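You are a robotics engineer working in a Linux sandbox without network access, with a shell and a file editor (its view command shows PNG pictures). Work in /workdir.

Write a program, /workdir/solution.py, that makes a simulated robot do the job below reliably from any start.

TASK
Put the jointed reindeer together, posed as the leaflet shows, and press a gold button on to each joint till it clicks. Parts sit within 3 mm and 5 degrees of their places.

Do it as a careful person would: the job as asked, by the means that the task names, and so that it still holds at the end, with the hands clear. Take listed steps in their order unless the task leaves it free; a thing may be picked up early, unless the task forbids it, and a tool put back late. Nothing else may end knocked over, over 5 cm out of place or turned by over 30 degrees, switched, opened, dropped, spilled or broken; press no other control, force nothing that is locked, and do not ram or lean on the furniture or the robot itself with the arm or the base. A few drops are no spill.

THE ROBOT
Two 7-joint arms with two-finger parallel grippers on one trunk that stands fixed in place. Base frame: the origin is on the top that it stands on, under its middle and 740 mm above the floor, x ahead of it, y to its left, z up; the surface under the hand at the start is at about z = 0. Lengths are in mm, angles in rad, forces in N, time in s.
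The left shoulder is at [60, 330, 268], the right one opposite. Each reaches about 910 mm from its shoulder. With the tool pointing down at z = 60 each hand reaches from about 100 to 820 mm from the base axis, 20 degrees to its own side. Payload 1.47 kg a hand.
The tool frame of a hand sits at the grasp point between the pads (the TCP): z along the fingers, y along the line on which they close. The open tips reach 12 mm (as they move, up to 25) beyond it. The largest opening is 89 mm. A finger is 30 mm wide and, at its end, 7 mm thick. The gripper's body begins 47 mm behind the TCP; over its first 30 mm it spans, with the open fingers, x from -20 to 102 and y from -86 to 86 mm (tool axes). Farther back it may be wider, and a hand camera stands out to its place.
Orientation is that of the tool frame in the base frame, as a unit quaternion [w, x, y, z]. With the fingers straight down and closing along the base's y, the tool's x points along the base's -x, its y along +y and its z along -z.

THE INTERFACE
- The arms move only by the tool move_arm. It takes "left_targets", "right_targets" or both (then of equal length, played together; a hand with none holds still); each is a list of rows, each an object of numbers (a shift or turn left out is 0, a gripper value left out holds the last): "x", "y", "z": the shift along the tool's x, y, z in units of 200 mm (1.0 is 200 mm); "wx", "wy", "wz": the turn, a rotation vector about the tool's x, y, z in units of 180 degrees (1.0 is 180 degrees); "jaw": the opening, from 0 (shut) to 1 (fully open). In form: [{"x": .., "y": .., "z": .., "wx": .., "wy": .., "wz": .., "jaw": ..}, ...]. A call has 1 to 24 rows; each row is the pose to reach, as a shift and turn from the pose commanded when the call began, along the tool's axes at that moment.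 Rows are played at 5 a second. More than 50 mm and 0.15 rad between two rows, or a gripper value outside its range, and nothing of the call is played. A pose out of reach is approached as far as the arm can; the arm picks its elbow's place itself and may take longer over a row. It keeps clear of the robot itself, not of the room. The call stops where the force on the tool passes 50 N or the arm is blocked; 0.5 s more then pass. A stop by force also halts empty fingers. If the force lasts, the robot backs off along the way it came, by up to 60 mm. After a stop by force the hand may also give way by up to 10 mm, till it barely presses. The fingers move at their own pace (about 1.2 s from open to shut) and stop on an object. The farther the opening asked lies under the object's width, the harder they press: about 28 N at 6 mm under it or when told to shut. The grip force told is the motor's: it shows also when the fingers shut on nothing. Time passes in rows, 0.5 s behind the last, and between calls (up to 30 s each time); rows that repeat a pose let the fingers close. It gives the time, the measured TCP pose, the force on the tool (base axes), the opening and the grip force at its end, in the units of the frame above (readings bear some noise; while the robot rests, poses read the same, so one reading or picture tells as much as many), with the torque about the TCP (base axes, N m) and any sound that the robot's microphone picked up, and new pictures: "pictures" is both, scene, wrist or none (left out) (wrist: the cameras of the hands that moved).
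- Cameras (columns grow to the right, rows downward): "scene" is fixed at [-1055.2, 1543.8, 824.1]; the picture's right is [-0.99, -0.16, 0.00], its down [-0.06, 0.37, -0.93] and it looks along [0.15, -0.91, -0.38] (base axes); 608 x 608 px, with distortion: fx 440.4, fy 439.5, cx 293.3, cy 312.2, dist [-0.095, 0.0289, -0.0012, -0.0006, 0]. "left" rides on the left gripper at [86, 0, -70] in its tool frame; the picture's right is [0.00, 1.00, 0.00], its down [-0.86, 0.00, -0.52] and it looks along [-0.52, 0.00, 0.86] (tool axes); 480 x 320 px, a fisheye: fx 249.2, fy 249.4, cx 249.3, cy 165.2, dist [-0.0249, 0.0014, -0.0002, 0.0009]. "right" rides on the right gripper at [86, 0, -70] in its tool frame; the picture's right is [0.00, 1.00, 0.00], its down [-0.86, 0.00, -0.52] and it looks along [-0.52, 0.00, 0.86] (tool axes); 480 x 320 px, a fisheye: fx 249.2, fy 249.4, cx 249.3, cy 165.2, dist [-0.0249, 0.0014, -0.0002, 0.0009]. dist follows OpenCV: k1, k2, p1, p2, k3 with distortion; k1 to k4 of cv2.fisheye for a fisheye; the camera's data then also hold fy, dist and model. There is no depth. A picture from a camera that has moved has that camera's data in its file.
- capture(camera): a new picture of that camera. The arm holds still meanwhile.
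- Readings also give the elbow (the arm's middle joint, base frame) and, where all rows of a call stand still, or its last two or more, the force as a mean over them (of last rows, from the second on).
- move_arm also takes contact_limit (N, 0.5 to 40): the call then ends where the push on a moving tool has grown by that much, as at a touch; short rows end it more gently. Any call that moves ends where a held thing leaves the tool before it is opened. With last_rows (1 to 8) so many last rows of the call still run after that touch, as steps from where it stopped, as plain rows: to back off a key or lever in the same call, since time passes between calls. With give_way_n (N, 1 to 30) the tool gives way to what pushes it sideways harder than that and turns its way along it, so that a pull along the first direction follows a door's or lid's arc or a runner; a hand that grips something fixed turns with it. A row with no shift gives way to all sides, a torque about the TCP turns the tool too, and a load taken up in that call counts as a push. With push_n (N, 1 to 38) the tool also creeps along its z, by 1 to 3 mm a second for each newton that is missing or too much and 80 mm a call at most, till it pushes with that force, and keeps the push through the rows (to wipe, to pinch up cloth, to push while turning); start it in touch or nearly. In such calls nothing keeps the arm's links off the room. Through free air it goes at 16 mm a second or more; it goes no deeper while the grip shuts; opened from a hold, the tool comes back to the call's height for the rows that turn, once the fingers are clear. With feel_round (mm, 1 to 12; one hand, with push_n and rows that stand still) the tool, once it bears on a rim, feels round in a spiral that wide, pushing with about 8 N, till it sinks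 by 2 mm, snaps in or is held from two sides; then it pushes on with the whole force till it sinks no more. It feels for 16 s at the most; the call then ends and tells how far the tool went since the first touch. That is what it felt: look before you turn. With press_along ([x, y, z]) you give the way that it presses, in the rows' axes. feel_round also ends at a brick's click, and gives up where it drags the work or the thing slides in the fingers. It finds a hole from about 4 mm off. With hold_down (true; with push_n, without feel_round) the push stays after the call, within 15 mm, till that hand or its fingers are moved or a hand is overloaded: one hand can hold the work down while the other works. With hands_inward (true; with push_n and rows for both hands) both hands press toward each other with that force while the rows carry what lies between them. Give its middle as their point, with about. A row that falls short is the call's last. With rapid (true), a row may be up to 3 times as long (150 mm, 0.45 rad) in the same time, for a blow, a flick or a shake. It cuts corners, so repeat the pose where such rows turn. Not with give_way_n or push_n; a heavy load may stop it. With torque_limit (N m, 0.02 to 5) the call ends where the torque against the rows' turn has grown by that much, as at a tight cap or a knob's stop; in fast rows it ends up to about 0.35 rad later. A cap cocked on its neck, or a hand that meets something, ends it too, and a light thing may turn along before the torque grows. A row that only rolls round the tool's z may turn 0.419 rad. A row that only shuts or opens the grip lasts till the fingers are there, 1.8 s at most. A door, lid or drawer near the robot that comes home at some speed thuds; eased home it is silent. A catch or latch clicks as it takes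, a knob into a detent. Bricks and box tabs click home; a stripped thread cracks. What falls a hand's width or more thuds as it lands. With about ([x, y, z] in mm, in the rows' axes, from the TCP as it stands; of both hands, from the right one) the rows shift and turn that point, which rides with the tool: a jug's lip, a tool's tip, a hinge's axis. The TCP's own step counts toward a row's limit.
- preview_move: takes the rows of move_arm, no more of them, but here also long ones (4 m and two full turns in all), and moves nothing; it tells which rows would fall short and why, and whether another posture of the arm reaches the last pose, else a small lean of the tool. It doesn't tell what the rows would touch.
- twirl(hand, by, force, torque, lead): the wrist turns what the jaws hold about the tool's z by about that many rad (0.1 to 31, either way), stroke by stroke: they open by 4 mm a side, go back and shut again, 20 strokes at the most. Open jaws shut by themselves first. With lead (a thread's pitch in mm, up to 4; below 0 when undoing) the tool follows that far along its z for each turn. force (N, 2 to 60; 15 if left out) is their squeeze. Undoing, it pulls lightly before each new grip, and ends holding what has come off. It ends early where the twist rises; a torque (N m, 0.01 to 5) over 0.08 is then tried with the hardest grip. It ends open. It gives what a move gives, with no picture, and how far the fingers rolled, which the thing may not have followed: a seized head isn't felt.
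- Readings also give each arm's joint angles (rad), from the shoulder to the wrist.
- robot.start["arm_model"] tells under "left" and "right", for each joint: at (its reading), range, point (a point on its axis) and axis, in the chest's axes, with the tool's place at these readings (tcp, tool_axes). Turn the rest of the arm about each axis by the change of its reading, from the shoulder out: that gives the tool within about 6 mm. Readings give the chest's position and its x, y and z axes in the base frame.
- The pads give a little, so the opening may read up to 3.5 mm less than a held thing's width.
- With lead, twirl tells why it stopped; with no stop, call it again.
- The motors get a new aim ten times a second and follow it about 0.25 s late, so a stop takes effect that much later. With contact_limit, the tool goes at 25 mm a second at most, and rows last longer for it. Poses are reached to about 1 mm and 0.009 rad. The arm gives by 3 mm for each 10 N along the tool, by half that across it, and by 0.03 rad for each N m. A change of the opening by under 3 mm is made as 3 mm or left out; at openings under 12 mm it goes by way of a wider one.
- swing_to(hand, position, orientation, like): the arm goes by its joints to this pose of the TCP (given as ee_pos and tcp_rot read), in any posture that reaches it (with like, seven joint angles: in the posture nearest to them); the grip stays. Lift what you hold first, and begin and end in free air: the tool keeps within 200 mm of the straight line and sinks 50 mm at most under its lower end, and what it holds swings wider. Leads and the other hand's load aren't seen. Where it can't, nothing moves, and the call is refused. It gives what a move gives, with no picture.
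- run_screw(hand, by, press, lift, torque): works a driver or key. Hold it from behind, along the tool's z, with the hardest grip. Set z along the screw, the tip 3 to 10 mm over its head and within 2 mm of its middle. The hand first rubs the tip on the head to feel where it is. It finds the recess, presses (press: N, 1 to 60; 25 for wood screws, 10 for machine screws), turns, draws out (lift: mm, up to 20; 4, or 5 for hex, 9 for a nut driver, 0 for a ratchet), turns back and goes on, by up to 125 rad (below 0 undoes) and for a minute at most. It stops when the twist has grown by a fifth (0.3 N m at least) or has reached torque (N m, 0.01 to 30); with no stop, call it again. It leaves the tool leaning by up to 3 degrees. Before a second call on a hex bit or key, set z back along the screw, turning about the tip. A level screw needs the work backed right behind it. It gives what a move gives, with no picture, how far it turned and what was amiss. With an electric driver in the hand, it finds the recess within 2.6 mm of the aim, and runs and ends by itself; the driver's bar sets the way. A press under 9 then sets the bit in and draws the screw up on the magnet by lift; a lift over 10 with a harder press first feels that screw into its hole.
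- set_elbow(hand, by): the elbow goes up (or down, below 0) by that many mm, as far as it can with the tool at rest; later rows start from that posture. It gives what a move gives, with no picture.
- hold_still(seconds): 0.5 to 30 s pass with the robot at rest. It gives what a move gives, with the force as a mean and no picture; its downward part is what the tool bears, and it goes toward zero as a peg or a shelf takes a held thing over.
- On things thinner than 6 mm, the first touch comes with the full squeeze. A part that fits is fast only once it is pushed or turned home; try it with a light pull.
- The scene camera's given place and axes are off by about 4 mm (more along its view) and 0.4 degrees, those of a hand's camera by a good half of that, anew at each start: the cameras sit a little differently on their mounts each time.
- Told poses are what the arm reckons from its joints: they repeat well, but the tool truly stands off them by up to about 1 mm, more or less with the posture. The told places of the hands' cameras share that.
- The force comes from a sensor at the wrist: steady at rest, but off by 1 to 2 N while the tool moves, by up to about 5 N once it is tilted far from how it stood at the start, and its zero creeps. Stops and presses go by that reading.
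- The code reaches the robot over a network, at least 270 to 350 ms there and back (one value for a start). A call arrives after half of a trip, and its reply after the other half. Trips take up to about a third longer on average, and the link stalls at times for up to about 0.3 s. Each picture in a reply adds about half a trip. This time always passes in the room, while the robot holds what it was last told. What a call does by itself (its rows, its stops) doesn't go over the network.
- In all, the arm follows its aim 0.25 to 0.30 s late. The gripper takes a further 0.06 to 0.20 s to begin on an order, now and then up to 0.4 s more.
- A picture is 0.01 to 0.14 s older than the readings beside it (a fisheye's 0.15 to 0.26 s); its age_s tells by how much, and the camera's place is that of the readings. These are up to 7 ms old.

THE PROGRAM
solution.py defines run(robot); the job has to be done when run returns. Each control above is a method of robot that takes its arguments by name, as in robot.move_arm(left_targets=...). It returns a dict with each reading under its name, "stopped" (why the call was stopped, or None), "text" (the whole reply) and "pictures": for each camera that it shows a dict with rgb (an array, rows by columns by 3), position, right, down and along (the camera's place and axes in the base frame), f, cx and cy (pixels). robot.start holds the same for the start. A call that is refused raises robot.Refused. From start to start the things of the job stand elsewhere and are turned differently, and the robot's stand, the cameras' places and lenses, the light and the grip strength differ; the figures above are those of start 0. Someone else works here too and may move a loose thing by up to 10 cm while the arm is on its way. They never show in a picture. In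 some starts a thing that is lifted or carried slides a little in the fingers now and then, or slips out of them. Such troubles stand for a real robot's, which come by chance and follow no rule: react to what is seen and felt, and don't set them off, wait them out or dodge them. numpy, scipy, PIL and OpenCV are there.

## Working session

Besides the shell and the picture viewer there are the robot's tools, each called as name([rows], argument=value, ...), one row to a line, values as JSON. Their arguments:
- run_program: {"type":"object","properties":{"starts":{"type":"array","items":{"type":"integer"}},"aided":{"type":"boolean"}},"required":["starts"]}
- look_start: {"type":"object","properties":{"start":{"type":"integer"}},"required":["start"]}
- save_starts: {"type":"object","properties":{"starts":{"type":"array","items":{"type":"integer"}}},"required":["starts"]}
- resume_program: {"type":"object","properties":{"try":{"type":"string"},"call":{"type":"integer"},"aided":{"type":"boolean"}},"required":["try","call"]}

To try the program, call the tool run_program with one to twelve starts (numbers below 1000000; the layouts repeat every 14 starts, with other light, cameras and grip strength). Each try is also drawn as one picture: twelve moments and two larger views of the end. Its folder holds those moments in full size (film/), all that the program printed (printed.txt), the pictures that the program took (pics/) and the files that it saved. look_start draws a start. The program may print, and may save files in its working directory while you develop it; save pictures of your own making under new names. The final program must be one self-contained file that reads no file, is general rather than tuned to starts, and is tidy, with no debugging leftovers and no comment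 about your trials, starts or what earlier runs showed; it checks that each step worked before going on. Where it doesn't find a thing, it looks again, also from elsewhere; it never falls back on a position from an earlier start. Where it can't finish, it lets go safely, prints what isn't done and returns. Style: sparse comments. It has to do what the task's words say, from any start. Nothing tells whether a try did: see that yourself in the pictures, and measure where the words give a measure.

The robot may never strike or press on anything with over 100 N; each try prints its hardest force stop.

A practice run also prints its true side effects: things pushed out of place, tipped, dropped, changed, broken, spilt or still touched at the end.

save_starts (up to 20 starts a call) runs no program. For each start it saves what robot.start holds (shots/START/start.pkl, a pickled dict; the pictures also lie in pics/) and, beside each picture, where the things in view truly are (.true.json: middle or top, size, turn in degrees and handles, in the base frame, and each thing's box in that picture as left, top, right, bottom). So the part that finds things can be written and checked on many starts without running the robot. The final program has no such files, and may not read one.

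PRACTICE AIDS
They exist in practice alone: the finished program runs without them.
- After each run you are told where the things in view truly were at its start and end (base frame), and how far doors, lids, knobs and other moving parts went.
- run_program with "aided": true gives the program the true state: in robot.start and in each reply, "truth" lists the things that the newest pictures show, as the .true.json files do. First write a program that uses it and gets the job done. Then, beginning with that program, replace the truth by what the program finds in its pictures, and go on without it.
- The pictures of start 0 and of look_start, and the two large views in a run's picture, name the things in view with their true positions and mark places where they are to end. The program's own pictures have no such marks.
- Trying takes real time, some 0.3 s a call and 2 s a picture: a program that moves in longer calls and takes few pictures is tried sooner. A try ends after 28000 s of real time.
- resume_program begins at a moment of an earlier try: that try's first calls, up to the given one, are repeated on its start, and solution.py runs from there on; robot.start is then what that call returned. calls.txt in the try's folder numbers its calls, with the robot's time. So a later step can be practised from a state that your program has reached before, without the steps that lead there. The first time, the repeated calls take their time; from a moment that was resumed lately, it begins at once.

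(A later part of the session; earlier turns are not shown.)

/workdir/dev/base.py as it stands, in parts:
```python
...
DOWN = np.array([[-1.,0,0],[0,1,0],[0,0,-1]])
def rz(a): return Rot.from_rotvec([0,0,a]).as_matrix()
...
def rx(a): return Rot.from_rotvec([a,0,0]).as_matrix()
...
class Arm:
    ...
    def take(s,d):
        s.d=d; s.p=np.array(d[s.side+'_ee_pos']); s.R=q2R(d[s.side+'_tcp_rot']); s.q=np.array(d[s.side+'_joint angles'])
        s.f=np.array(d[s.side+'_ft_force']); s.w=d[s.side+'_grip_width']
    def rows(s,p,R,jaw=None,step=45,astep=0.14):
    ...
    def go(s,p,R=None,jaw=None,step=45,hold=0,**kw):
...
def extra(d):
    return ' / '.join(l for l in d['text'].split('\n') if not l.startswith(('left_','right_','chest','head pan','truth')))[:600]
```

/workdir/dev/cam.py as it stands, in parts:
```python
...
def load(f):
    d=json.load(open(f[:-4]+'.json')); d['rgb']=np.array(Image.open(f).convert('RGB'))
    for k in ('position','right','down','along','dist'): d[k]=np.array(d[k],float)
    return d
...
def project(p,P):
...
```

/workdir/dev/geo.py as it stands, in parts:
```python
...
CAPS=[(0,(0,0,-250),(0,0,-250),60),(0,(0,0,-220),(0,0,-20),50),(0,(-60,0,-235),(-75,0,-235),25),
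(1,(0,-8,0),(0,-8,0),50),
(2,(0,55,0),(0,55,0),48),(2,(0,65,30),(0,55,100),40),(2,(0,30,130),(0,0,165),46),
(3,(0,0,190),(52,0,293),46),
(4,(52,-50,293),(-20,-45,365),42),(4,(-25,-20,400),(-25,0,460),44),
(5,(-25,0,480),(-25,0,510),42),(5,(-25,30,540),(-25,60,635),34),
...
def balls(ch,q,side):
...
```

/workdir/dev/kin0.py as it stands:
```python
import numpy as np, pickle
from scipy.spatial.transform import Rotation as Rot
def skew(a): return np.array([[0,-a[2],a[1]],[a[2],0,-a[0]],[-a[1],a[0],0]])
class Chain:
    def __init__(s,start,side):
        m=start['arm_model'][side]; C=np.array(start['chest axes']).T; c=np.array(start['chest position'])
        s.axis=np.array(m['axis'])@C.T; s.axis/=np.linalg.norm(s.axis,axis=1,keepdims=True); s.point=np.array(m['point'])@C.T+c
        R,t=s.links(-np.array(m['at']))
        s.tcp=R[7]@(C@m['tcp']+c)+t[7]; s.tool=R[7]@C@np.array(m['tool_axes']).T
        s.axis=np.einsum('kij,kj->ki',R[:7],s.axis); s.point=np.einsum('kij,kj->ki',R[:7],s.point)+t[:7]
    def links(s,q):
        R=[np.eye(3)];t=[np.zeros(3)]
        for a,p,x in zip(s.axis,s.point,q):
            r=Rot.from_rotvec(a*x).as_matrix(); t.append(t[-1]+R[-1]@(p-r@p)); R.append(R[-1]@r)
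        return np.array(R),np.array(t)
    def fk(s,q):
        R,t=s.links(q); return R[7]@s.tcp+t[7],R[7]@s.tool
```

View /tmp/m.png

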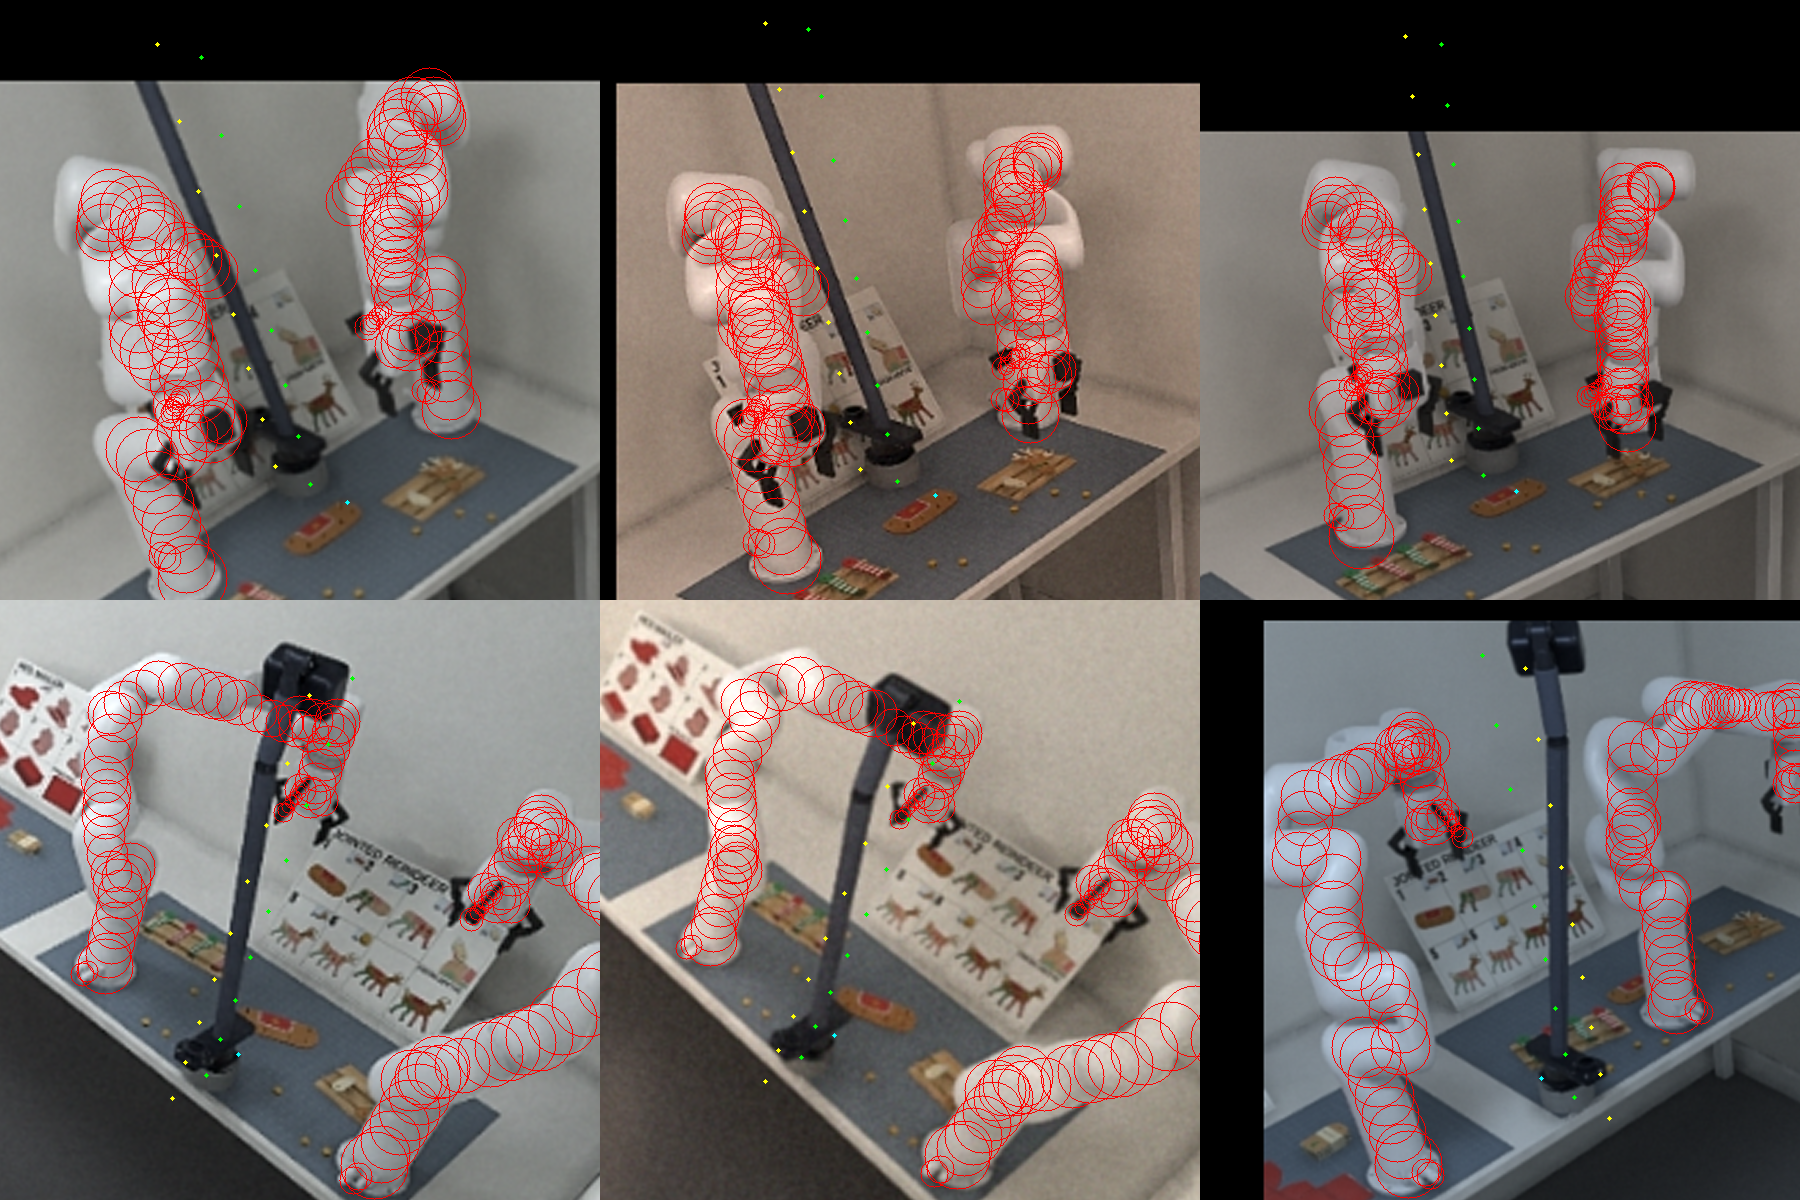

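```bash
cd /workdir/dev; cat > e2.py <<'EOF'
def quat(R):
    q=Rot.from_matrix(R).as_quat(); return [float(q[3]),*map(float,q[:3])]
def run(robot):
    A={s:Arm(robot,s) for s in ('left','right')}; C={s:Chain(robot.start,s) for s in A}
    def sw(s,q):
        p,R=C[s].fk(np.array(q))
        try:
            d=robot.swing_to(hand=s,position=[float(x) for x in p],orientation=quat(R),like=[float(x) for x in q]); A[s].take(d); A[s].cp,A[s].cR=p,R
            print(s,q,'->',A[s].q,(A[s].p-p).round(1),d['stopped'],extra(d))
        except robot.Refused as e: print(s,q,'refused',e)
    L=A['left']; R=A['right']
    r=robot.preview_move(right_targets=R.rows([200,-330,60],R.cR,step=100)); print({k:v for k,v in r.items()})
    sw('left',[0,0,0,1.9,0,1.24,-2.4])
    sw('left',[0,0,0,1.9,0,1.24,0])
    L.go([420,230,400],rx(-np.radians(115))@rz(np.pi/2)@DOWN)
    sw('right',[0,0,0,1.57,0,1.57,2.5]); robot.capture(camera='left')
    sw('right',[-.6,0,0,1.57,0,1.57,0]); robot.capture(camera='left')
    sw('right',[-.6,0,0,2.8,0,.34,0]);
    sw('right',[1.07,0,0,2.8,0,.34,0]); robot.capture(camera='left')
    sw('right',[1.07,0,0,2.8,1.57,.0,0]); robot.capture(camera='left')
    sw('right',[-.5,0,0,2.8,3.0,-.34,0]); robot.capture(camera='left')
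    sw('right',[-.5,0,0,2.8,1.57,.0,0]); robot.capture(camera='left')
    r=robot.preview_move(right_targets=R.rows([100,-350,60],R.cR,step=15)); print(r['text'])
EOF
cat base.py kin0.py e2.py > ../solution.py
```

```text
(no output)
```

run_program(starts=[1], aided=true)

```text
start 1: the program ran to its end; ended at 32 s after 18 calls; force stops 0; side effects: rd button5 on the floor; picture: runs/005_start1/film.png
truly, at the start (base frame, mm): reindeer body middle [144.0, -75.0, 7.0], turned 93.0 degrees; reindeer hind leg middle [215.0, -455.0, 14.0], turned 91.0 degrees; reindeer hind leg middle [213.0, -341.0, 14.0], turned 91.0 degrees; reindeer foreleg middle [214.0, -397.0, 14.0], turned 91.0 degrees; reindeer foreleg middle [212.0, -283.0, 14.0], turned 91.0 degrees; reindeer tail middle [231.0, 81.0, 14.0], turned 91.0 degrees; reindeer head middle [214.0, 177.0, 14.0], turned 91.0 degrees; snap button middle [288.0, 18.0, 5.0], turned 99.0 degrees; snap button middle [288.0, -201.0, 5.0], turned 69.0 degrees; snap button middle [312.0, 105.0, 5.0], turned 107.0 degrees; snap button middle [331.0, -169.0, 5.0], turned 91.0 degrees; snap button middle [368.0, 130.0, 5.0], turned 87.0 degrees; snap button middle [372.0, -349.0, 5.0], turned 56.0 degrees; ribbed rest middle [214.0, -369.0, 6.0], turned -179.0 degrees; ribbed rest middle [218.0, 137.0, 6.0], turned -179.0 degrees
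truly, at the end (base frame, mm): reindeer body middle [144.0, -75.0, 7.0], turned 93.0 degrees; reindeer hind leg middle [215.0, -455.0, 14.0], turned 91.0 degrees; reindeer hind leg middle [213.0, -341.0, 14.0], turned 91.0 degrees; reindeer foreleg middle [214.0, -397.0, 14.0], turned 91.0 degrees; reindeer foreleg middle [212.0, -283.0, 14.0], turned 91.0 degrees; reindeer tail middle [231.0, 81.0, 14.0], turned 91.0 degrees; reindeer head middle [214.0, 177.0, 14.0], turned 91.0 degrees; snap button middle [288.0, 18.0, 5.0], turned 99.0 degrees; snap button middle [288.0, -201.0, 5.0], turned 69.0 degrees; snap button middle [312.0, 105.0, 5.0], turned 107.0 degrees; snap button middle [117.0, 249.0, 5.0], turned 29.0 degrees; snap button middle [368.0, 130.0, 5.0], turned 87.0 degrees; ribbed rest middle [214.0, -369.0, 6.0], turned -179.0 degrees; red mailer right inner wall middle [255.0, -875.0, 1.0], turned to 0.0 degrees (shut 90.0, open 0.0); gift tag bundle middle [113.0, -825.0, 11.0], turned 94.0 degrees; red mailer right outer wall middle [255.0, -929.0, 1.0], turned to -0.0 degrees (shut 90.0, open 0.0)
truly, parts that move: red mailer right inner wall turns from 90 (shut) to 0 (open) degrees: 0 at the start, 0 to 0 on the way, 0 at the end; red mailer right outer wall turns from 90 (shut) to 0 (open) degrees: -0 at the start, -0 to -0 on the way, -0 at the end
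': [0.0, 10.0]}, {'name': 'snap button', 'centre': [312.0, 105.0, 5.0], 'size': [14.0, 14.0, 10.0], 'yaw': 107.0, 'tilt': 0, 'foot_top_z': [0.0, 10.0]}, {'name': 'snap button', 'centre': [331.0, -169.0, 5.0], 'size': [14.0, 14.0, 10.0], 'yaw': 91.0, 'tilt': 0, 'foot_top_z': [0.0, 10.0]}, {'name': 'snap button', 'centre': [368.0, 130.0, 5.0], 'size': [14.0, 14.0, 10.0], 'yaw': 87.0, 'tilt': 0, 'foot_top_z': [0.0, 10.0]}, {'name': 'snap button', 'centre': [372.0, -349.0, 5.0], 'size': [14.0, 14.0, 10.0], 'yaw': 56.0, 'tilt': 0, 'foot_top_z': [0.0, 10.0]}, {'name': 'ribbed rest', 'centre': [214.0, -369.0, 6.0], 'size': [104.0, 224.0, 12.0], 'yaw': -179.0, 'tilt': 0, 'foot_top_z': [0.0, 12.0]}, {'name': 'ribbed rest', 'centre': [218.0, 137.0, 6.0], 'size': [104.0, 180.0, 12.0], 'yaw': -179.0, 'tilt': 0, 'foot_top_z': [0.0, 12.0]}], 'pictures': {}}
left [0, 0, 0, 1.9, 0, 1.24, -2.4] -> [-4.400e-02 -2.000e-03  3.800e-02  1.901e+00  5.000e-03  1.241e+00
 -2.403e+00] [-0.5  1.   0.2] None time: 1.9
left [0, 0, 0, 1.9, 0, 1.24, 0] -> [-0.037  0.002  0.037  1.897  0.     1.243  0.   ] [ 0.4 -0.1  0.3] None time: 5.8
left go [420. 230. 400.] err [0.2 0.4 0.5] [ 0.002  0.003 -0.002] q [ 0.517  0.052 -0.974  2.419  1.552  2.222 -2.36 ] f [-0.4 -0.2  0.4] w 88.8 None | time: 10.2 / left joints allow a turn about the tool's z of: [0.698, -5.411]
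right [0, 0, 0, 1.57, 0, 1.57, 2.5] -> [-1.080e-01  0.000e+00  1.080e-01  1.569e+00 -2.000e-03  1.571e+00
  2.501e+00] [-0.1  0.1 -0.2] None time: 12.8
right [-0.6, 0, 0, 1.57, 0, 1.57, 0] -> [-0.401 -0.002 -0.199  1.571  0.002  1.569 -0.002] [-0.9 -0.2  0. ] None time: 17.2
right [-0.6, 0, 0, 2.8, 0, 0.34, 0] -> [-3.89e-01  0.00e+00 -2.09e-01  2.80e+00  2.00e-03  3.37e-01  0.00e+00] [0.1 0.1 0.3] None time: 20.3
right [1.07, 0, 0, 2.8, 0, 0.34, 0] -> [ 4.57e-01 -2.00e-03  6.14e-01  2.80e+00 -3.00e-03  3.42e-01  5.00e-03] [-0.3  0.3  0.6] None time: 23.2 / heard: thud, thud
right [1.07, 0, 0, 2.8, 1.57, 0.0, 0] -> [ 0.463  0.003  0.607  2.794  1.597 -0.003 -0.024] [-0.  -0.1 -0.4] None time: 26.7
right [-0.5, 0, 0, 2.8, 3.0, -0.34, 0] refused it found no way there; nothing moved
right [-0.5, 0, 0, 2.8, 1.57, 0.0, 0] -> [-3.120e-01  2.000e-03 -1.870e-01  2.798e+00  1.576e+00  0.000e+00
 -3.000e-03] [-0.3 -0.1 -0.2] None time: 30.6
right hand would fall short: row 6, 10, 11, 12, 13, 14, 15, 16, 17, 18, 19, 20 (row 6: the arm would meet the robot's body; short by 4.0 mm and 0.0 rad; no clear posture reaches the last pose from here)
```

```bash
cd /workdir/dev; head -c 700 ../runs/005_start1/printed.txt; echo; cat ../runs/005_start1/calls.txt | cut -c1-150 | head -5; cat > geo2.py <<'EOF'
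from geo import *
import geo,glob
geo.CAPS[:]=[(0,(0,0,-250),(0,0,-250),60),(0,(0,0,-220),(0,0,-20),50),(0,(-60,0,-235),(-75,0,-235),25),
(1,(0,-15,0),(0,-15,0),52),
(2,(0,65,0),(0,65,0),50),(2,(0,70,40),(0,60,110),45),(2,(0,20,130),(0,0,165),50),
(3,(0,0,190),(52,10,293),50),
(4,(52,-60,293),(-20,-55,375),45),(4,(-25,-30,400),(-25,0,420),48),
(5,(-25,0,460),(-25,0,510),44),(5,(-25,-45,540),(-25,-65,635),34),
(6,(-25,0,635),(-101,0,650),42),(6,(-101,0,640),(-101,0,720),42),
]
d=pickle.load(open('../shots/1/start.pkl','rb')); ch=Chain(d,'right')
Q=[[-.108,0,.108,1.57,0,1.57,2.5],[-.4,0,-.2,1.57,0,1.57,0],[.457,0,.614,2.8,0,.342,0],[.463,0,.607,2.794,1.597,0,-.024],None,[-.312,0,-.187,2.798,1.576,0,0]]
out=[]
for f,q in zip(sorted(glob.glob('../runs/005_start1/pics/*_left.png'))[1:],Q):
    if q is None: continue
    p=load(f); im=cv2.resize(p['rgb'],None,fx=2,fy=2,interpolation=cv2.INTER_CUBIC); m=np.zeros(im.shape[:2],np.uint8)
    for b in balls(ch,q,'right'):
        cv2.circle(m,tuple(int(v) for v in project(p,b[:3])*2),int(2*p['f']*b[3]/np.linalg.norm(b[:3]-p['position'])),255,-1)
    cv2.drawContours(im,cv2.findContours(m,cv2.RETR_LIST,cv2.CHAIN_APPROX_NONE)[0],-1,(255,0,0),1)
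    out.append(im[::-1,::-1][:,160:800])
out.append(out[0]*0)
Image.fromarray(np.vstack([np.hstack(out[:3]),np.hstack(out[3:])])).resize((1500,1000)).save('/tmp/m.png')
EOF
python3 geo2.py
```

```text
{'stopped': None, 'text': "right hand would fall short: row 4 (row 4: the arm would meet the robot's body; short by 59.0 mm and 0.0 rad; no clear posture reaches the last pose from here; it does with the tool turned by [-0.367, 0.367, 0.0] rad about the base axes)", 'right hand would fall short': "row 4 (row 4: the arm would meet the robot's body; short by 59.0 mm and 0.0 rad; no clear posture reaches the last pose from here; it does with the tool turned by [-0.367, 0.367, 0.0] rad about the base axes)", 'truth': [{'name': 'reindeer body', 'centre': [144.0, -75.0, 7.0], 'size': [165.0, 71.0, 13.0], 'yaw': 93.0, 'tilt': 0, 'foot_top_z': [0.0, 13.0]}, {'name': 'reindeer hind leg', 'centre': [2
1 0.3 s preview_move
2 1.9 s swing_to
3 5.8 s swing_to
4 10.2 s move_arm
5 12.8 s swing_to
```

View /tmp/m.png

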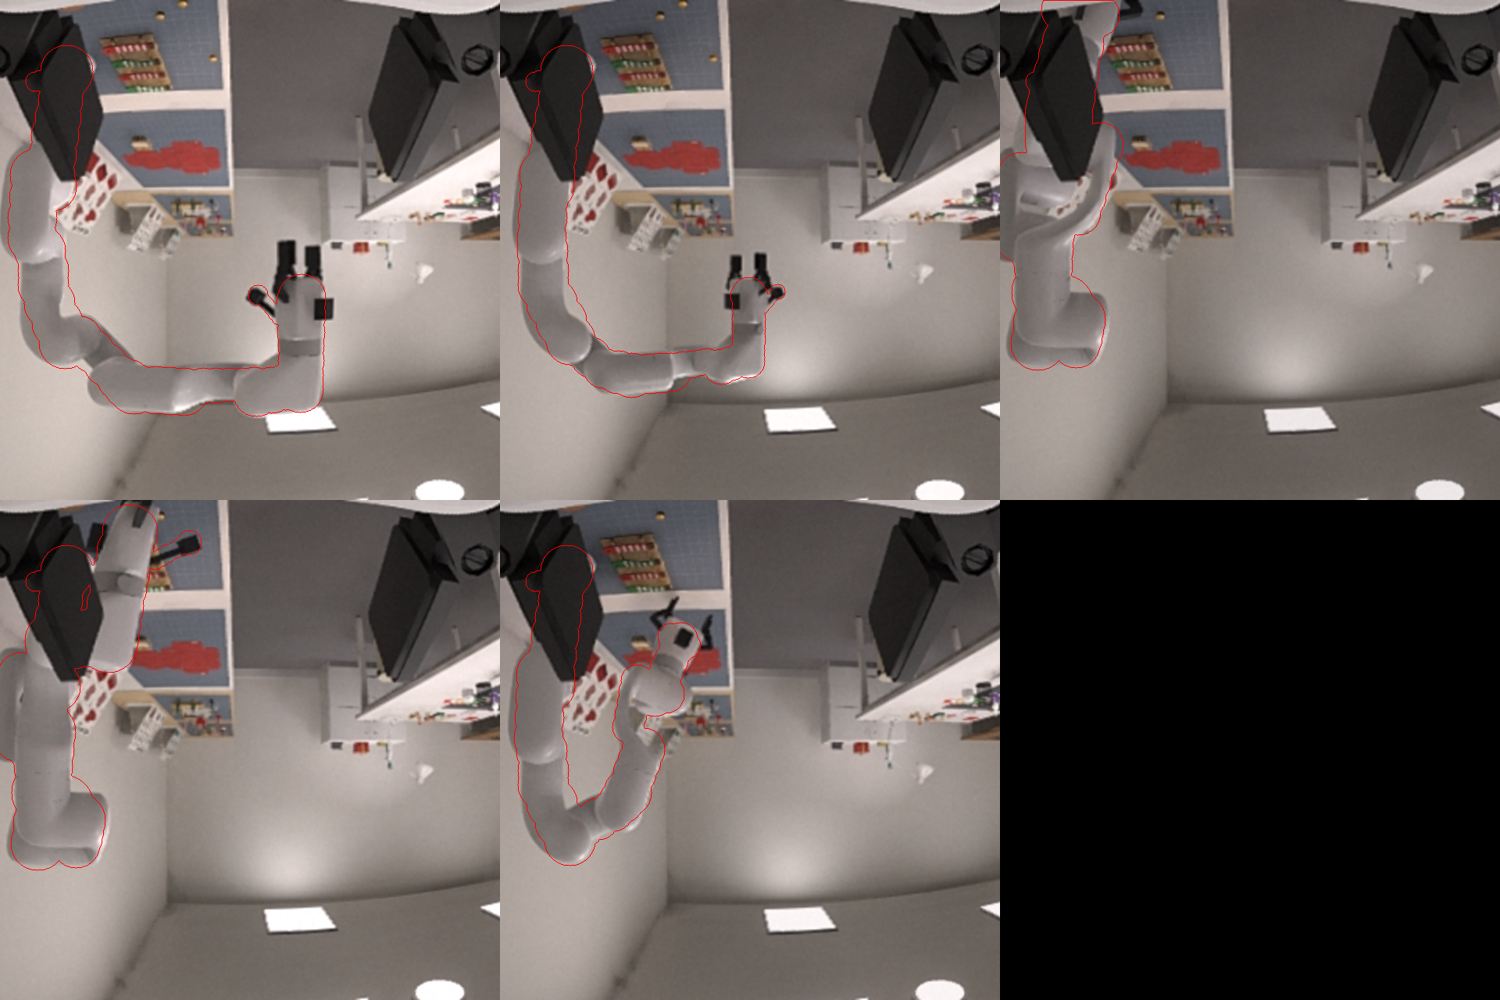

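```bash
cd /workdir/dev; cat > kin.py <<'EOF'
import numpy as np
from scipy.spatial.transform import Rotation

SIDES = ('left', 'right')
UP = np.array([0., 0., 1.])
OPEN = 88.9
LENS = np.array([86., 0., -70.])
SIGHT = np.array([-0.517, 0., 0.856])

# Capsules (link, end, end, radius) of the right arm stretched upward, from its shoulder.
ARM_SHAPE = [(1, (0, -15, 0), (0, -15, 0), 52), (2, (0, 65, 0), (0, 65, 0), 50), (2, (0, 70, 40), (0, 60, 110), 45),
             (2, (0, 20, 130), (0, 0, 165), 50), (3, (0, 0, 190), (52, 10, 293), 50),
             (4, (52, -60, 293), (-20, -55, 375), 45), (4, (-25, -30, 400), (-25, 0, 420), 48),
             (5, (-25, 0, 460), (-25, 0, 510), 42), (5, (-25, -45, 540), (-25, -62, 635), 34),
             (6, (-25, 0, 635), (-101, 0, 640), 42), (6, (-101, 0, 670), (-101, 0, 720), 40)]
HAND_SHAPE = [((0, 0, -140), (0, 0, -85), 40), ((0, -22, -85), (0, 22, -85), 34), ((50, 0, -112), (80, 0, -85), 13),
              ((88, 0, -76), (88, 0, -76), 20)]
FOOT_SHAPE = [((0, 0, -268), (0, 0, -268), 64), ((0, 0, -235), (0, 0, -35), 50), ((-60, 0, -235), (-78, 0, -235), 24)]
MAST_SHAPE = [((0, 0, 10), (0, 0, 45), 56), ((-95, 0, 92), (50, 0, 92), 34), ((0, 0, 110), (-155, 0, 690), 27),
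              ((-120, -30, 790), (-120, 30, 790), 65)]


def turn(axis, angle):
    angle = np.asarray(angle, float)
    i, j = (axis + 1) % 3, (axis + 2) % 3
    R = np.zeros(angle.shape + (3, 3))
    R[..., axis, axis] = 1
    R[..., i, i] = R[..., j, j] = np.cos(angle)
    R[..., j, i] = np.sin(angle)
    R[..., i, j] = -np.sin(angle)
    return R


def wrap(angle):
    return (angle + np.pi) % (2 * np.pi) - np.pi


def apply(R, v):
    return (R @ np.asarray(v, float)[..., None])[..., 0]


def back(R):
    return np.swapaxes(R, -1, -2)


def norm(v):
    return np.linalg.norm(v, axis=-1)


def pointing(heading, lean=0.):
    """Fingers down, the camera's side toward the heading; a lean raises the camera."""
    return turn(2, heading) @ turn(1, -lean) @ np.diag([1., -1., -1.])


def tip_reach(width):
    """The fingers swing on links, so their tips come forward as they shut."""
    return np.sqrt(55. ** 2 - (width / 2 - 9.) ** 2) - 30.


def balls_of(capsules):
    out = []
    for a, b, r in capsules:
        a, b = np.array(a, float), np.array(b, float)
        out += [[*p, r] for p in np.linspace(a, b, int(np.ceil(norm(b - a) / r / 0.9)) + 1)]
    return np.array(out)


def hand_balls(width):
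    y, z = width / 2, tip_reach(width)
    fingers = [c for s in (-1, 1) for c in (
        ((-6, s * (y + 2), z - 7), (6, s * (y + 2), z - 7), 8), ((0, s * (y + 2), z - 22), (0, s * (y + 4), z - 34), 15),
        ((0, s * (y + 18), z - 52), (0, s * (y + 25), z - 65), 17))]
    return balls_of(HAND_SHAPE + fingers)


def gaps(a, ra, b, rb):
    d2 = (a * a).sum(-1)[..., :, None] + (b * b).sum(-1)[..., None, :] - 2 * a @ back(b)
    return np.sqrt(np.maximum(d2, 0)) - ra[:, None] - rb


class Chain:
    """One arm's kinematics, from the model that the robot tells."""

    def __init__(self, start, side):
        model = start['arm_model'][side]
        chest, origin = np.array(start['chest axes']).T, np.array(start['chest position'])
        axes, points = np.array(model['axis']) @ chest.T, np.array(model['point']) @ chest.T + origin
        tcp, tool = chest @ model['tcp'] + origin, chest @ np.array(model['tool_axes']).T
        for k, angle in enumerate(model['at']):
            R, p = Rotation.from_rotvec(-angle * axes[k] / norm(axes[k])).as_matrix(), points[k].copy()
            axes[k:], points[k:] = axes[k:] @ R.T, (points[k:] - p) @ R.T + p
            tcp, tool = R @ (tcp - p) + p, R @ tool
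        self.points, self.tcp, self.tool = points, tcp, Rotation.from_matrix(tool).as_matrix()
        self.shoulder = points[0]
        self.about = np.abs(axes).argmax(1)
        self.sign = np.sign(axes[range(7), self.about])
        self.low, self.high = np.array(model['range']).T
        parts = [(link, balls_of([shape])) for link, *shape in ARM_SHAPE]
        self.link = np.concatenate([[link] * len(b) for link, b in parts])
        self.shape = np.vstack([b for _, b in parts]) * [1, self.sign[0], 1, 1] + [*self.shoulder, 0]
        self.foot = balls_of(FOOT_SHAPE) + [*self.shoulder, 0]

    def frames(self, q):
        q = np.asarray(q, float)
        R, t = [np.broadcast_to(np.eye(3), q.shape[:-1] + (3, 3))], [np.zeros(q.shape[:-1] + (3,))]
        for k, p in enumerate(self.points):
            step = turn(self.about[k], self.sign[k] * q[..., k])
            t.append(t[-1] + apply(R[-1], p - step @ p))
            R.append(R[-1] @ step)
        return np.stack(R, -3), np.stack(t, -2)

    def pose(self, q):
        R, t = self.frames(q)
        return R[..., 7, :, :] @ self.tcp + t[..., 7, :], R[..., 7, :, :] @ self.tool

    def balls(self, q, hand):
        R, t = self.frames(q)
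        link = np.r_[self.link, [7] * len(hand)]
        rest = np.vstack([self.shape[:, :3], hand[:, :3] @ self.tool.T + self.tcp])
        return apply(R[..., link, :, :], rest) + t[..., link, :], np.r_[self.shape[:, 3], hand[:, 3]], link

    def slack(self, q):
        return np.minimum(q - self.low, self.high - q).min(-1)

    def postures(self, p, R, step=0.04):
        """All postures for a pose, swept over the last joint."""
        S, E, W, F = self.points[[0, 3, 4, 6]]
        u, v, G = E - S, W - E, R @ self.tool.T
        q7 = np.tile(np.arange(self.low[6], self.high[6], step), 2)
        branch = np.repeat([1, -1], len(q7) // 2)
        G6 = G @ turn(2, -q7)
        reach = S - p - G @ (F - self.tcp) - G6 @ (W - F)
        with np.errstate(invalid='ignore'):
            bend = np.arccos(((reach ** 2).sum(1) - u @ u - v @ v) / (2 * norm(u) * norm(v)))
            q4 = np.arctan2(u[0], u[2]) - np.arctan2(v[0], v[2]) + bend
            s4, s6 = -turn(1, -q4) @ u - v, apply(back(G6), reach)
            q6 = wrap(branch * np.arccos(s4[:, 2] / np.hypot(s6[:, 0], s6[:, 2])) - np.arctan2(s6[:, 0], s6[:, 2]))
        s5 = apply(turn(1, q6), s6)
        q5 = wrap(np.arctan2(s4[:, 1], s4[:, 0]) - np.arctan2(s5[:, 1], s5[:, 0]))
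        G3 = G6 @ back(turn(1, q4) @ turn(2, q5) @ turn(1, q6))
        q1, q3 = np.arctan2(G3[:, 1, 2], G3[:, 0, 2]), np.arctan2(G3[:, 2, 1], -G3[:, 2, 0])
        q2 = np.arccos(np.clip(G3[:, 2, 2], -1, 1))
        q = np.vstack([np.c_[q1, q2, q3, q4, q5, q6, q7],
                       np.c_[wrap(q1 + np.pi), -q2, wrap(q3 + np.pi), q4, q5, q6, q7]]) * self.sign
        q = q[np.isfinite(q).all(1)]
        return q[self.slack(q) > 0.03]

    def follow(self, q, p, R):
        """The postures passed when the tool goes straight to a pose with the least joint motion."""
        q = np.array(q, float, ndmin=2)
        p0, R0 = self.pose(q)
        spin = Rotation.from_matrix(R @ back(R0)).as_rotvec()
        count = int(max(norm(p - p0).max() / 15, norm(spin).max() / 0.08)) + 1
        path = []
        for share in np.r_[np.arange(1, count + 1) / count, 1]:
            F, t = self.frames(q)
            at, tool = F[:, 7] @ self.tcp + t[:, 7], F[:, 7] @ self.tool
            axes = np.stack([F[:, k, :, self.about[k]] * self.sign[k] for k in range(7)], 1)
            arms = at[:, None] - apply(F[:, :7], self.points) - t[:, :7]
            J = back(np.concatenate([np.cross(axes, arms) / 300, axes], 2))
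            aim = Rotation.from_rotvec(spin * share).as_matrix() @ R0
            miss = np.c_[(p0 + (p - p0) * share - at) / 300, Rotation.from_matrix(aim @ back(tool)).as_rotvec()]
            q = q + (back(J) @ np.linalg.solve(J @ back(J) + 1e-4 * np.eye(6), miss[..., None]))[..., 0]
            path.append(q)
        return np.stack(path, 1)


class Room:
    """The space that the arms may use: a box, less the stands behind the mat's closed sides."""

    def __init__(self, low, high, edges):
        self.low, self.high, self.edges = np.array(low, float), np.array(high, float), edges

    def gap(self, c, r):
        free = np.minimum(c[..., :2] - self.low, self.high - c[..., :2]).min(-1)
        for way, edge in self.edges:
            front = (way * (edge - c[..., 0]) + 0.36 * c[..., 2]) * 0.94
            free = np.minimum(free, np.maximum(front, c[..., 2] - 270))
        return free - r


class Space:
    """Clearance and paths for one arm while the other stands still."""

    def __init__(self, chain, hand, fixed, room):
        self.chain, self.hand, self.fixed, self.room = chain, hand, fixed, room

    def clearance(self, q, floor=None):
        c, r, link = self.chain.balls(q, self.hand)
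        foot, moving = self.chain.foot, link > 1
        out = [gaps(c[..., moving, :], r[moving], self.fixed[:, :3], self.fixed[:, 3]).min((-1, -2)),
               gaps(c[..., link > 2, :], r[link > 2], foot[:, :3], foot[:, 3]).min((-1, -2)),
               self.room.gap(c, r).min(-1), (c[..., link < 7, 2] - r[link < 7]).min(-1) - 50]
        for a, b in ((link > 4, link < 3), (link == 7, (link == 3) | (link == 4))):
            out.append(gaps(c[..., a, :], r[a], c[..., b, :], r[b]).min((-1, -2)))
        if floor is not None:
            out.append((c[..., 2] - r).min(-1) - floor)
        return np.min(out, 0)
EOF
cat > lay.py <<'EOF'
import json,glob,pickle,numpy as np
def layout(k):
    seen=[]
    for f in glob.glob('/workdir/shots/*/pics/*.true.json'):
        if int(f.split('/')[3])%14==k:
            for t in json.load(open(f))['things']:
                if not any(s['name']==t['name'] and np.hypot(*(np.array(s['centre'][:2])-t['centre'][:2]))<5 for s in seen): seen.append(t)
    return seen
MAT={k:(-35,383,-405,455) for k in (2,5,6,8,10,12)}; MAT.update({k:(-35,383,-810,50) for k in (0,3,4,7,9,11,13)}); MAT[1]=(-35,383,-500,358); MAT[4]=(-35,383,-710,150)
EOF
cat > reach.py <<'EOF'
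from kin import *
from lay import *
import time
np.set_printoptions(suppress=True,precision=2,linewidth=200)
d=pickle.load(open('../shots/6/start.pkl','rb')); ch={s:Chain(d,s) for s in SIDES}
park=np.array([0.9,-.4,-.7,2.2,-.3,1.3,0])
for k in range(14):
    m=MAT[k]; room=Room([-280 if k==1 else -600,min(m[2]-170,-530)],[900 if k==1 else 620,max(m[3]+170,530)],[(-1,m[0])] if k==1 else [(1,m[1])])
    sp={}
    for s,o in (SIDES,SIDES[::-1]):
        c,r,_=ch[o].balls(park,hand_balls(30)); sp[s]=Space(ch[s],hand_balls(30),np.vstack([np.c_[c,r],ch[o].foot,balls_of(MAST_SHAPE)]),room)
    L=layout(k); print('--',k,sum(t['name']=='snap button' for t in L))
    for t in L:
        if not t['name'].startswith(('rein','snap')): continue
        res=[]
        for s in SIDES:
          for lean in ((0,-.3,.3) if 'snap' in t['name'] else (0,)):
            best=(-99,0,0)
            hs=np.arange(0,6.28,.393) if 'snap' in t['name'] else np.radians(t['yaw']+np.array([90,-90])+(90 if 'body' in t['name'] else 0))
            for h in hs:
                R=pointing(h,lean); p=np.array(t['centre'])-R[:,2]*25
                q=ch[s].postures(p,R,.1)
                if len(q):
                    c=sp[s].clearance(q); i=c.argmax()
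                    if c[i]>best[0]: best=(c[i],h,q[i])
            res.append(int(best[0]))
        n=len(res)//2
        if max(res[0],res[n])<20 or (k in(0,3,4,7,9,11,13) and res[n]<20): print(t['name'],t['centre'][:2],res[:n],res[n:])
EOF
time python3 reach.py
```

```text
-- 0 5
-- 1 6
-- 2 6
snap button [78.0, 226.0] [14, 29, 18] [1, 29, 18]
-- 3 6
snap button [8.0, -88.0] [16, 21, 7] [16, 21, 7]
-- 4 3
-- 5 6
reindeer body [140.0, 31.0] [8] [8]
snap button [37.0, 248.0] [-5, 10, -1] [-41, 10, -2]
snap button [78.0, 215.0] [19, 40, 28] [9, 40, 28]
-- 6 6
snap button [90.0, -257.0] [-10, 6, -8] [-10, 6, -8]
snap button [20.0, -75.0] [4, 9, -3] [4, 9, -3]
snap button [25.0, 257.0] [-9, 7, -6] [-55, 7, -8]
-- 7 6
snap button [-13.0, -244.0] [-40, 34, 25] [19, 37, 25]
-- 8 1
-- 9 4
-- 10 6
snap button [75.0, -222.0] [2, 33, 22] [15, 33, 21]
-- 11 4
-- 12 0
reindeer body [147.0, 11.0] [14] [14]
-- 13 5
snap button [9.0, -237.0] [-38, 31, 14] [15, 31, 18]
real	0m30.739s
user	0m28.039s
sys	0m2.823s
```

```bash
cd /workdir/dev; cat >> kin.py <<'EOF'

    def choices(self, poses, now, keep=12):
        """(cost, posture at the first pose) of the best ways to run through the poses in straight lines."""
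        q = self.chain.postures(*poses[-1])
        if not len(q):
            return []

        def cost(path):
            clear, slack = self.clearance(path).min(1), self.chain.slack(path).min(1)
            moved = np.abs(path[:, 0] - now) @ EFFORT + 2 * np.abs(np.diff(path, axis=1)).sum(1)[:, :6].max(1)
            total = moved + np.maximum(35 - clear, 0) * 0.25 + np.maximum(0.35 - slack, 0) * 15 + self.oddness(path[:, 0])
            return np.where((clear > LEAST_GAP) & (slack > 0.06), total, np.inf)

        first = cost(q[:, None])
        picked = []
        for i in np.argsort(first):
            if np.isfinite(first[i]) and len(picked) < keep and all(np.abs(q[i] - q[j]).max() > 0.25 for j in picked):
                picked.append(i)
        if not picked:
            return []
        path = q[picked][:, None]
        for pose in poses[-2::-1]:
            path = np.concatenate([path, self.chain.follow(path[:, -1], *pose)], 1)
        total = cost(path[:, ::-1])
        good = np.isfinite(total) & (norm(self.chain.pose(path[:, -1])[0] - poses[0][0]) < 2)
        return [(total[i], path[i, -1]) for i in np.argsort(total) if good[i]]

    def oddness(self, q):
        """Postures with a low elbow, a twisted upper arm or a flipped wrist are hard to get out of."""
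        R, t = self.chain.frames(q)
        elbow = (R[:, 3] @ self.chain.points[3] + t[:, 3])[:, 2]
        return np.maximum(480 - elbow, 0) / 60 + np.abs(q[:, 4]) + 2 * np.maximum(np.abs(q[:, 2]) - 1.2, 0)

    def route(self, start, goal, rng, floor=TRAVEL_FLOOR, tries=500):
        """Postures that lead from start to goal along free straight lines in joint space, or None."""
        ends = np.array([start, goal])
        have = self.clearance(ends, floor)

        def free(a, b):
            q = np.linspace(a, b, int(np.abs(b - a) @ EFFORT / 0.035) + 2)
            need = np.minimum((have + 40 * np.abs(q[:, None] - ends)[..., :6].max(-1)).min(1), TRAVEL_GAP) - 2
            bad = np.flatnonzero(self.clearance(q, floor) < need)
            return (q[-1], True) if not len(bad) else (q[max(bad[0] - 2, 0)], False)

        if free(start, goal)[1]:
            return [goal]
        trees = [[(ends[0], None)], [(ends[1], None)]]
        for n in range(tries):
            spread = rng.uniform(0.1, min(0.3 + n / 60, 1.5))
            aim = np.clip(start + (goal - start) * rng.random() + spread * rng.normal(size=7),
                          self.chain.low + 0.1, self.chain.high - 0.1)
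            for tree in trees[::1 if n % 2 else -1]:
                near = tree[int((np.abs(np.array([node[0] for node in tree]) - aim) @ EFFORT).argmin())]
                aim, met = free(near[0], aim)
                tree.append((aim, near))
            if met:
                break
        else:
            return None
        path = []
        for tree in trees:
            node, path = tree[-1], path[::-1]
            while node:
                path.append(node[0])
                node = node[1]
        for _ in range(40):
            i, j = sorted(rng.choice(len(path) - 1, 2))
            a, b = (path[k] + (path[k + 1] - path[k]) * rng.random() for k in (i, j))
            if j > i and free(a, b)[1]:
                path[i + 1:j + 1] = [a, b]
        out = [0]
        while out[-1] < len(path) - 1:
            out.append(next(j for j in range(len(path) - 1, out[-1], -1) if j == out[-1] + 1 or free(path[out[-1]], path[j])[1]))
        return [path[i] for i in out[1:]]
EOF
sed -i 's/^SIGHT = .*/&\nEFFORT = np.array([0.8, 0.8, 0.7, 0.7, 0.4, 0.5, 0.25])\nLEAST_GAP, TRAVEL_GAP, TRAVEL_FLOOR = 6., 20., 20./' kin.py
cat > arm0.py <<'EOF'
np.set_printoptions(suppress=True,precision=2,linewidth=200)
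def extra(d):
    return ' / '.join(l for l in d['text'].split('\n') if not l.startswith(('left_','right_','chest','head pan','truth')) and 'allow a turn' not in l)[:400]
class Arm:
    def __init__(s,robot,side,room):
        s.r=robot; s.side=side; s.room=room; s.chain=Chain(robot.start,side); s.take(robot.start); s.cp=s.p.copy(); s.cR=s.R.copy(); s.rng=np.random.default_rng(0)
    def take(s,d):
        s.d=d; s.p=np.array(d[s.side+'_ee_pos']); s.R=Rotation.from_quat(np.roll(d[s.side+'_tcp_rot'],-1)).as_matrix(); s.q=np.array(d[s.side+'_joint angles'])
        s.f=np.array(d[s.side+'_ft_force']); s.w=d[s.side+'_grip_width']
    def space(s,w=None):
        o=s.other; c,r,_=o.chain.balls(o.q,hand_balls(o.w))
        return Space(s.chain,hand_balls(w or s.w),np.vstack([np.c_[c,r],o.chain.foot,balls_of(MAST_SHAPE)]),s.room)
    def rows(s,p,R,jaw=None,step=45,astep=0.14):
        d=s.cR.T@(np.array(p,float)-s.cp); w=Rotation.from_matrix(s.cR.T@R).as_rotvec()
        n=max(1,int(np.ceil(max(np.linalg.norm(d)/step,np.linalg.norm(w)/astep))))
        out=[]
        for i in range(1,n+1):
            a=d*i/n/200; b=w*i/n/np.pi
            r=dict(x=a[0],y=a[1],z=a[2],wx=b[0],wy=b[1],wz=b[2])
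            if jaw is not None: r['jaw']=min(jaw/OPEN,1)
            out.append({k:float(v) for k,v in r.items()})
        return out
    def go(s,p=None,R=None,jaw=None,step=30,hold=0,**kw):
        R=s.cR if R is None else R; p=np.array(s.cp if p is None else p,float)
        rows=s.rows(p,R,jaw,step); pred=s.chain.follow(s.q,p,R)[0,-1]
        d=s.r.move_arm(**{s.side+'_targets':rows+[rows[-1]]*hold},**kw); s.take(d)
        s.cp,s.cR=p,R
        e=s.p-p
        print(s.side,'go',p.round(1),'err',e.round(1),np.round(Rotation.from_matrix(s.R@R.T).as_rotvec()*1000),'dq',np.abs(s.q-pred).max().round(2),'clr',int(s.space().clearance(s.q)),'f',s.f,'w',s.w,d[s.side+'_grip_force'],d['stopped'] or '',extra(d))
        if d['stopped'] or np.linalg.norm(e)>5: s.cp,s.cR=s.p.copy(),s.R.copy()
        return d
    def travel(s,goal):
        path=s.space().route(s.q,goal,s.rng)
        if path is None: print('no route'); return False
        for q in path:
            p,R=s.chain.pose(q)
            try: d=s.r.swing_to(hand=s.side,position=p.tolist(),orientation=np.roll(Rotation.from_matrix(R).as_quat(),1).tolist(),like=q.tolist())
            except s.r.Refused as e: print('refused',s.q,q,e); return False
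            s.take(d); s.cp,s.cR=p,R
            print(s.side,'swing',q,'dq',np.abs(s.q-q).max().round(2),'err',s.p-p,'clr',int(s.space().clearance(s.q)),d['stopped'] or '',extra(d))
        return True
    def reach(s,seqs,w=None):
        sp=s.space(w); c=sorted([(c,i,q) for i,ps in enumerate(seqs) for c,q in sp.choices(ps,s.q)],key=lambda x:x[0])
        for cost,i,q in c[:3]:
            print('try',i,round(cost,1))
            if s.travel(q): return seqs[i]
        print('unreachable')
def arms(robot,room):
    L,R=Arm(robot,'left',room),Arm(robot,'right',room); L.other,R.other=R,L; return L,R
EOF
cat > e3.py <<'EOF'
def run(robot):
    L,R=arms(robot,Room([-600,-980],[620,560],[(1,383)]))
    R.go(jaw=30,hold=4)
    for t,hs in (([31,-474],None),([186,-363],[-1.57,1.57]),([135,-217],[-.227]),([23,-200],None),([-13,-244],None),([6,-111],None)):
        print('==',t)
        seqs=[[(np.array([*t,z]),pointing(h)) for z in (95,50)] for h in (hs or np.arange(0,6.28,.52))]
        s=R.reach(seqs)
        if s:
            R.go(*s[1],pictures='wrist'); R.go(*s[0])
EOF
cat kin.py arm0.py e3.py > ../solution.py
```

```text
(no output)
```

run_program(starts=[7], aided=true)

```text
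start 7: the program ran to its end; ended at 37 s after 22 calls; force stops 0; side effects: none; picture: runs/006_start7/film.png
truly, at the start (base frame, mm): reindeer body middle [186.0, -363.0, 7.0], turned -91.0 degrees; reindeer hind leg middle [169.0, -49.0, 14.0], turned -103.0 degrees; reindeer hind leg middle [144.0, -160.0, 14.0], turned -103.0 degrees; reindeer foreleg middle [156.0, -105.0, 14.0], turned -103.0 degrees; reindeer foreleg middle [130.0, -216.0, 14.0], turned -103.0 degrees; reindeer tail middle [174.0, -605.0, 14.0], turned -98.0 degrees; reindeer head middle [177.0, -702.0, 14.0], turned -98.0 degrees; snap button middle [176.0, -509.0, 5.0], turned -101.0 degrees; snap button middle [-13.0, -244.0, 5.0], turned -65.0 degrees; snap button middle [31.0, -474.0, 5.0], turned -77.0 degrees; snap button middle [23.0, -200.0, 5.0], turned -69.0 degrees; snap button middle [-7.0, -562.0, 5.0], turned -68.0 degrees; snap button middle [6.0, -111.0, 5.0], turned -86.0 degrees; ribbed rest middle [179.0, -662.0, 6.0], turned -8.0 degrees; leaflet middle [514.0, -256.0, 131.0], turned -89.0 degrees; ribbed rest middle [150.0, -132.0, 6.0], turned -13.0 degrees
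truly, at the end (base frame, mm): reindeer body middle [186.0, -363.0, 7.0], turned -91.0 degrees; reindeer hind leg middle [169.0, -49.0, 14.0], turned -103.0 degrees; reindeer hind leg middle [144.0, -160.0, 14.0], turned -103.0 degrees; reindeer foreleg middle [156.0, -105.0, 14.0], turned -103.0 degrees; reindeer foreleg middle [130.0, -216.0, 14.0], turned -103.0 degrees; reindeer tail middle [174.0, -605.0, 14.0], turned -98.0 degrees; reindeer head middle [177.0, -702.0, 14.0], turned -98.0 degrees; snap button middle [176.0, -509.0, 5.0], turned -101.0 degrees; snap button middle [-13.0, -244.0, 5.0], turned -65.0 degrees; snap button middle [31.0, -474.0, 5.0], turned -77.0 degrees; snap button middle [12.0, -270.0, 5.0], turned -71.0 degrees; snap button middle [6.0, -111.0, 5.0], turned -86.0 degrees; ribbed rest middle [150.0, -132.0, 6.0], turned -13.0 degrees; leaflet middle [514.0, -256.0, 131.0], turned -89.0 degrees
f [0.5 0.  0.3] w 30.0 0.0  time: 8.3
right go [  31. -474.   95.] err [ 0.2 -0.3  0.5] [-3. -3. -2.] dq 0.01 clr 42 f [ 0.2 -0.1 -0.2] w 30.0 0.0  time: 9.7
== [186, -363]
try 1 8.9
refused [-0.93 -0.48 -0.6   2.85  2.75 -0.73  1.45] [ 0.45 -0.51 -0.48  2.89  2.8  -0.74  1.85] it found no way there; nothing moved
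try 1 9.4
refused [-0.93 -0.48 -0.6   2.85  2.75 -0.73  1.45] [ 0.68 -0.59 -0.62  2.91  2.67 -0.79  2.06] it found no way there; nothing moved
try 0 9.5
right swing [-0.55 -0.69 -0.58  2.75  2.7  -0.78  0.65] dq 0.01 err [ 0.72 -0.4   0.44] clr 34  time: 12.5
refused [-0.54 -0.7  -0.59  2.75  2.7  -0.78  0.66] [ 0.43 -0.5  -0.46  2.89  2.81 -0.73 -1.31] it found no way there; nothing moved
unreachable
== [135, -217]
try 0 8.5
right swing [ 1.72 -0.49 -0.51  2.88  2.79 -0.73 -1.38] dq 0.01 err [-0.1 -0.3 -0.1] clr 32  time: 16.4
right go [ 135. -217.   50.] err [ 0.3 -0.8  1.5] [-2. -2. -4.] dq 0.01 clr 31 f [-0.1  0.2 -0.4] w 30.0 0.0  time: 17.8
right go [ 135. -217.   95.] err [-0.3 -0.8  1.8] [ 4. -4. -4.] dq 0.01 clr 30 f [-0.1  0.2 -0.2] w 30.0 0.1  time: 19.1
== [23, -200]
try 2 6.2
right swing [ 2.54 -0.48 -0.48  2.88  2.81 -0.73 -1.82] dq 0.01 err [-0.2  0.1 -0.5] clr 33  time: 21.4
right go [  23. -200.   50.] err [-0.1 -0.4 -0.5] [ 4.  0. -2.] dq 0.01 clr 32 f [0.1 0.  0.2] w 30.0 0.0  time: 22.7
right go [  23. -200.   95.] err [-0.1 -0.3 -0.2] [ 1. -2.  0.] dq 0.01 clr 34 f [-0.3  0.3 -0.2] w 30.0 0.0  time: 24.1
== [-13, -244]
try 3 12.1
refused [ 2.53 -0.48 -0.47  2.88  2.82 -0.72 -1.82] [ 2.79 -0.55 -0.32  2.94  2.9  -0.74 -2.01] it found no way there; nothing moved
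try 4 12.2
refused [ 2.53 -0.48 -0.47  2.88  2.82 -0.72 -1.82] [ 2.79 -0.55 -0.32  2.94  2.9  -0.74 -2.53] it found no way there; nothing moved
try 12 12.5
refused [ 2.53 -0.48 -0.47  2.88  2.82 -0.72 -1.82] [ 2.69 -0.52 -0.37  2.92  2.87 -0.73 -0.96] it found no way there; nothing moved
unreachable
== [6, -111]
try 9 7.9
right swing [ 2.8  -0.54  0.69  2.24  2.54 -0.78 -1.72] dq 0.01 err [-0.22 -0.34 -0.16] clr 120  time: 29.1
right swing [ 2.22 -0.72 -0.32  2.97 -0.18  0.72 -2.51] dq 0.02 err [ 0.29 -0.39 -0.2 ] clr 25  time: 33.2
right swing [ 2.16 -0.75 -0.45  3.03 -0.41  0.85 -2.58] dq 0.02 err [ 0.5 -0.6 -0.4] clr 46  time: 34.5
right go [   6. -111.   50.] err [0.1 0.1 0.5] [-1. -1. -2.] dq 0.01 clr 40 f [ 0.5  0.  -0.2] w 30.0 0.0  time: 35.7
right go [   6. -111.   95.] err [-0.1 -0.6 -0.3] [ 4.  1. -2.] dq 0.01 clr 46 f [-0.2  0.   0.1] w 30.0 0.1  time: 37.1
```

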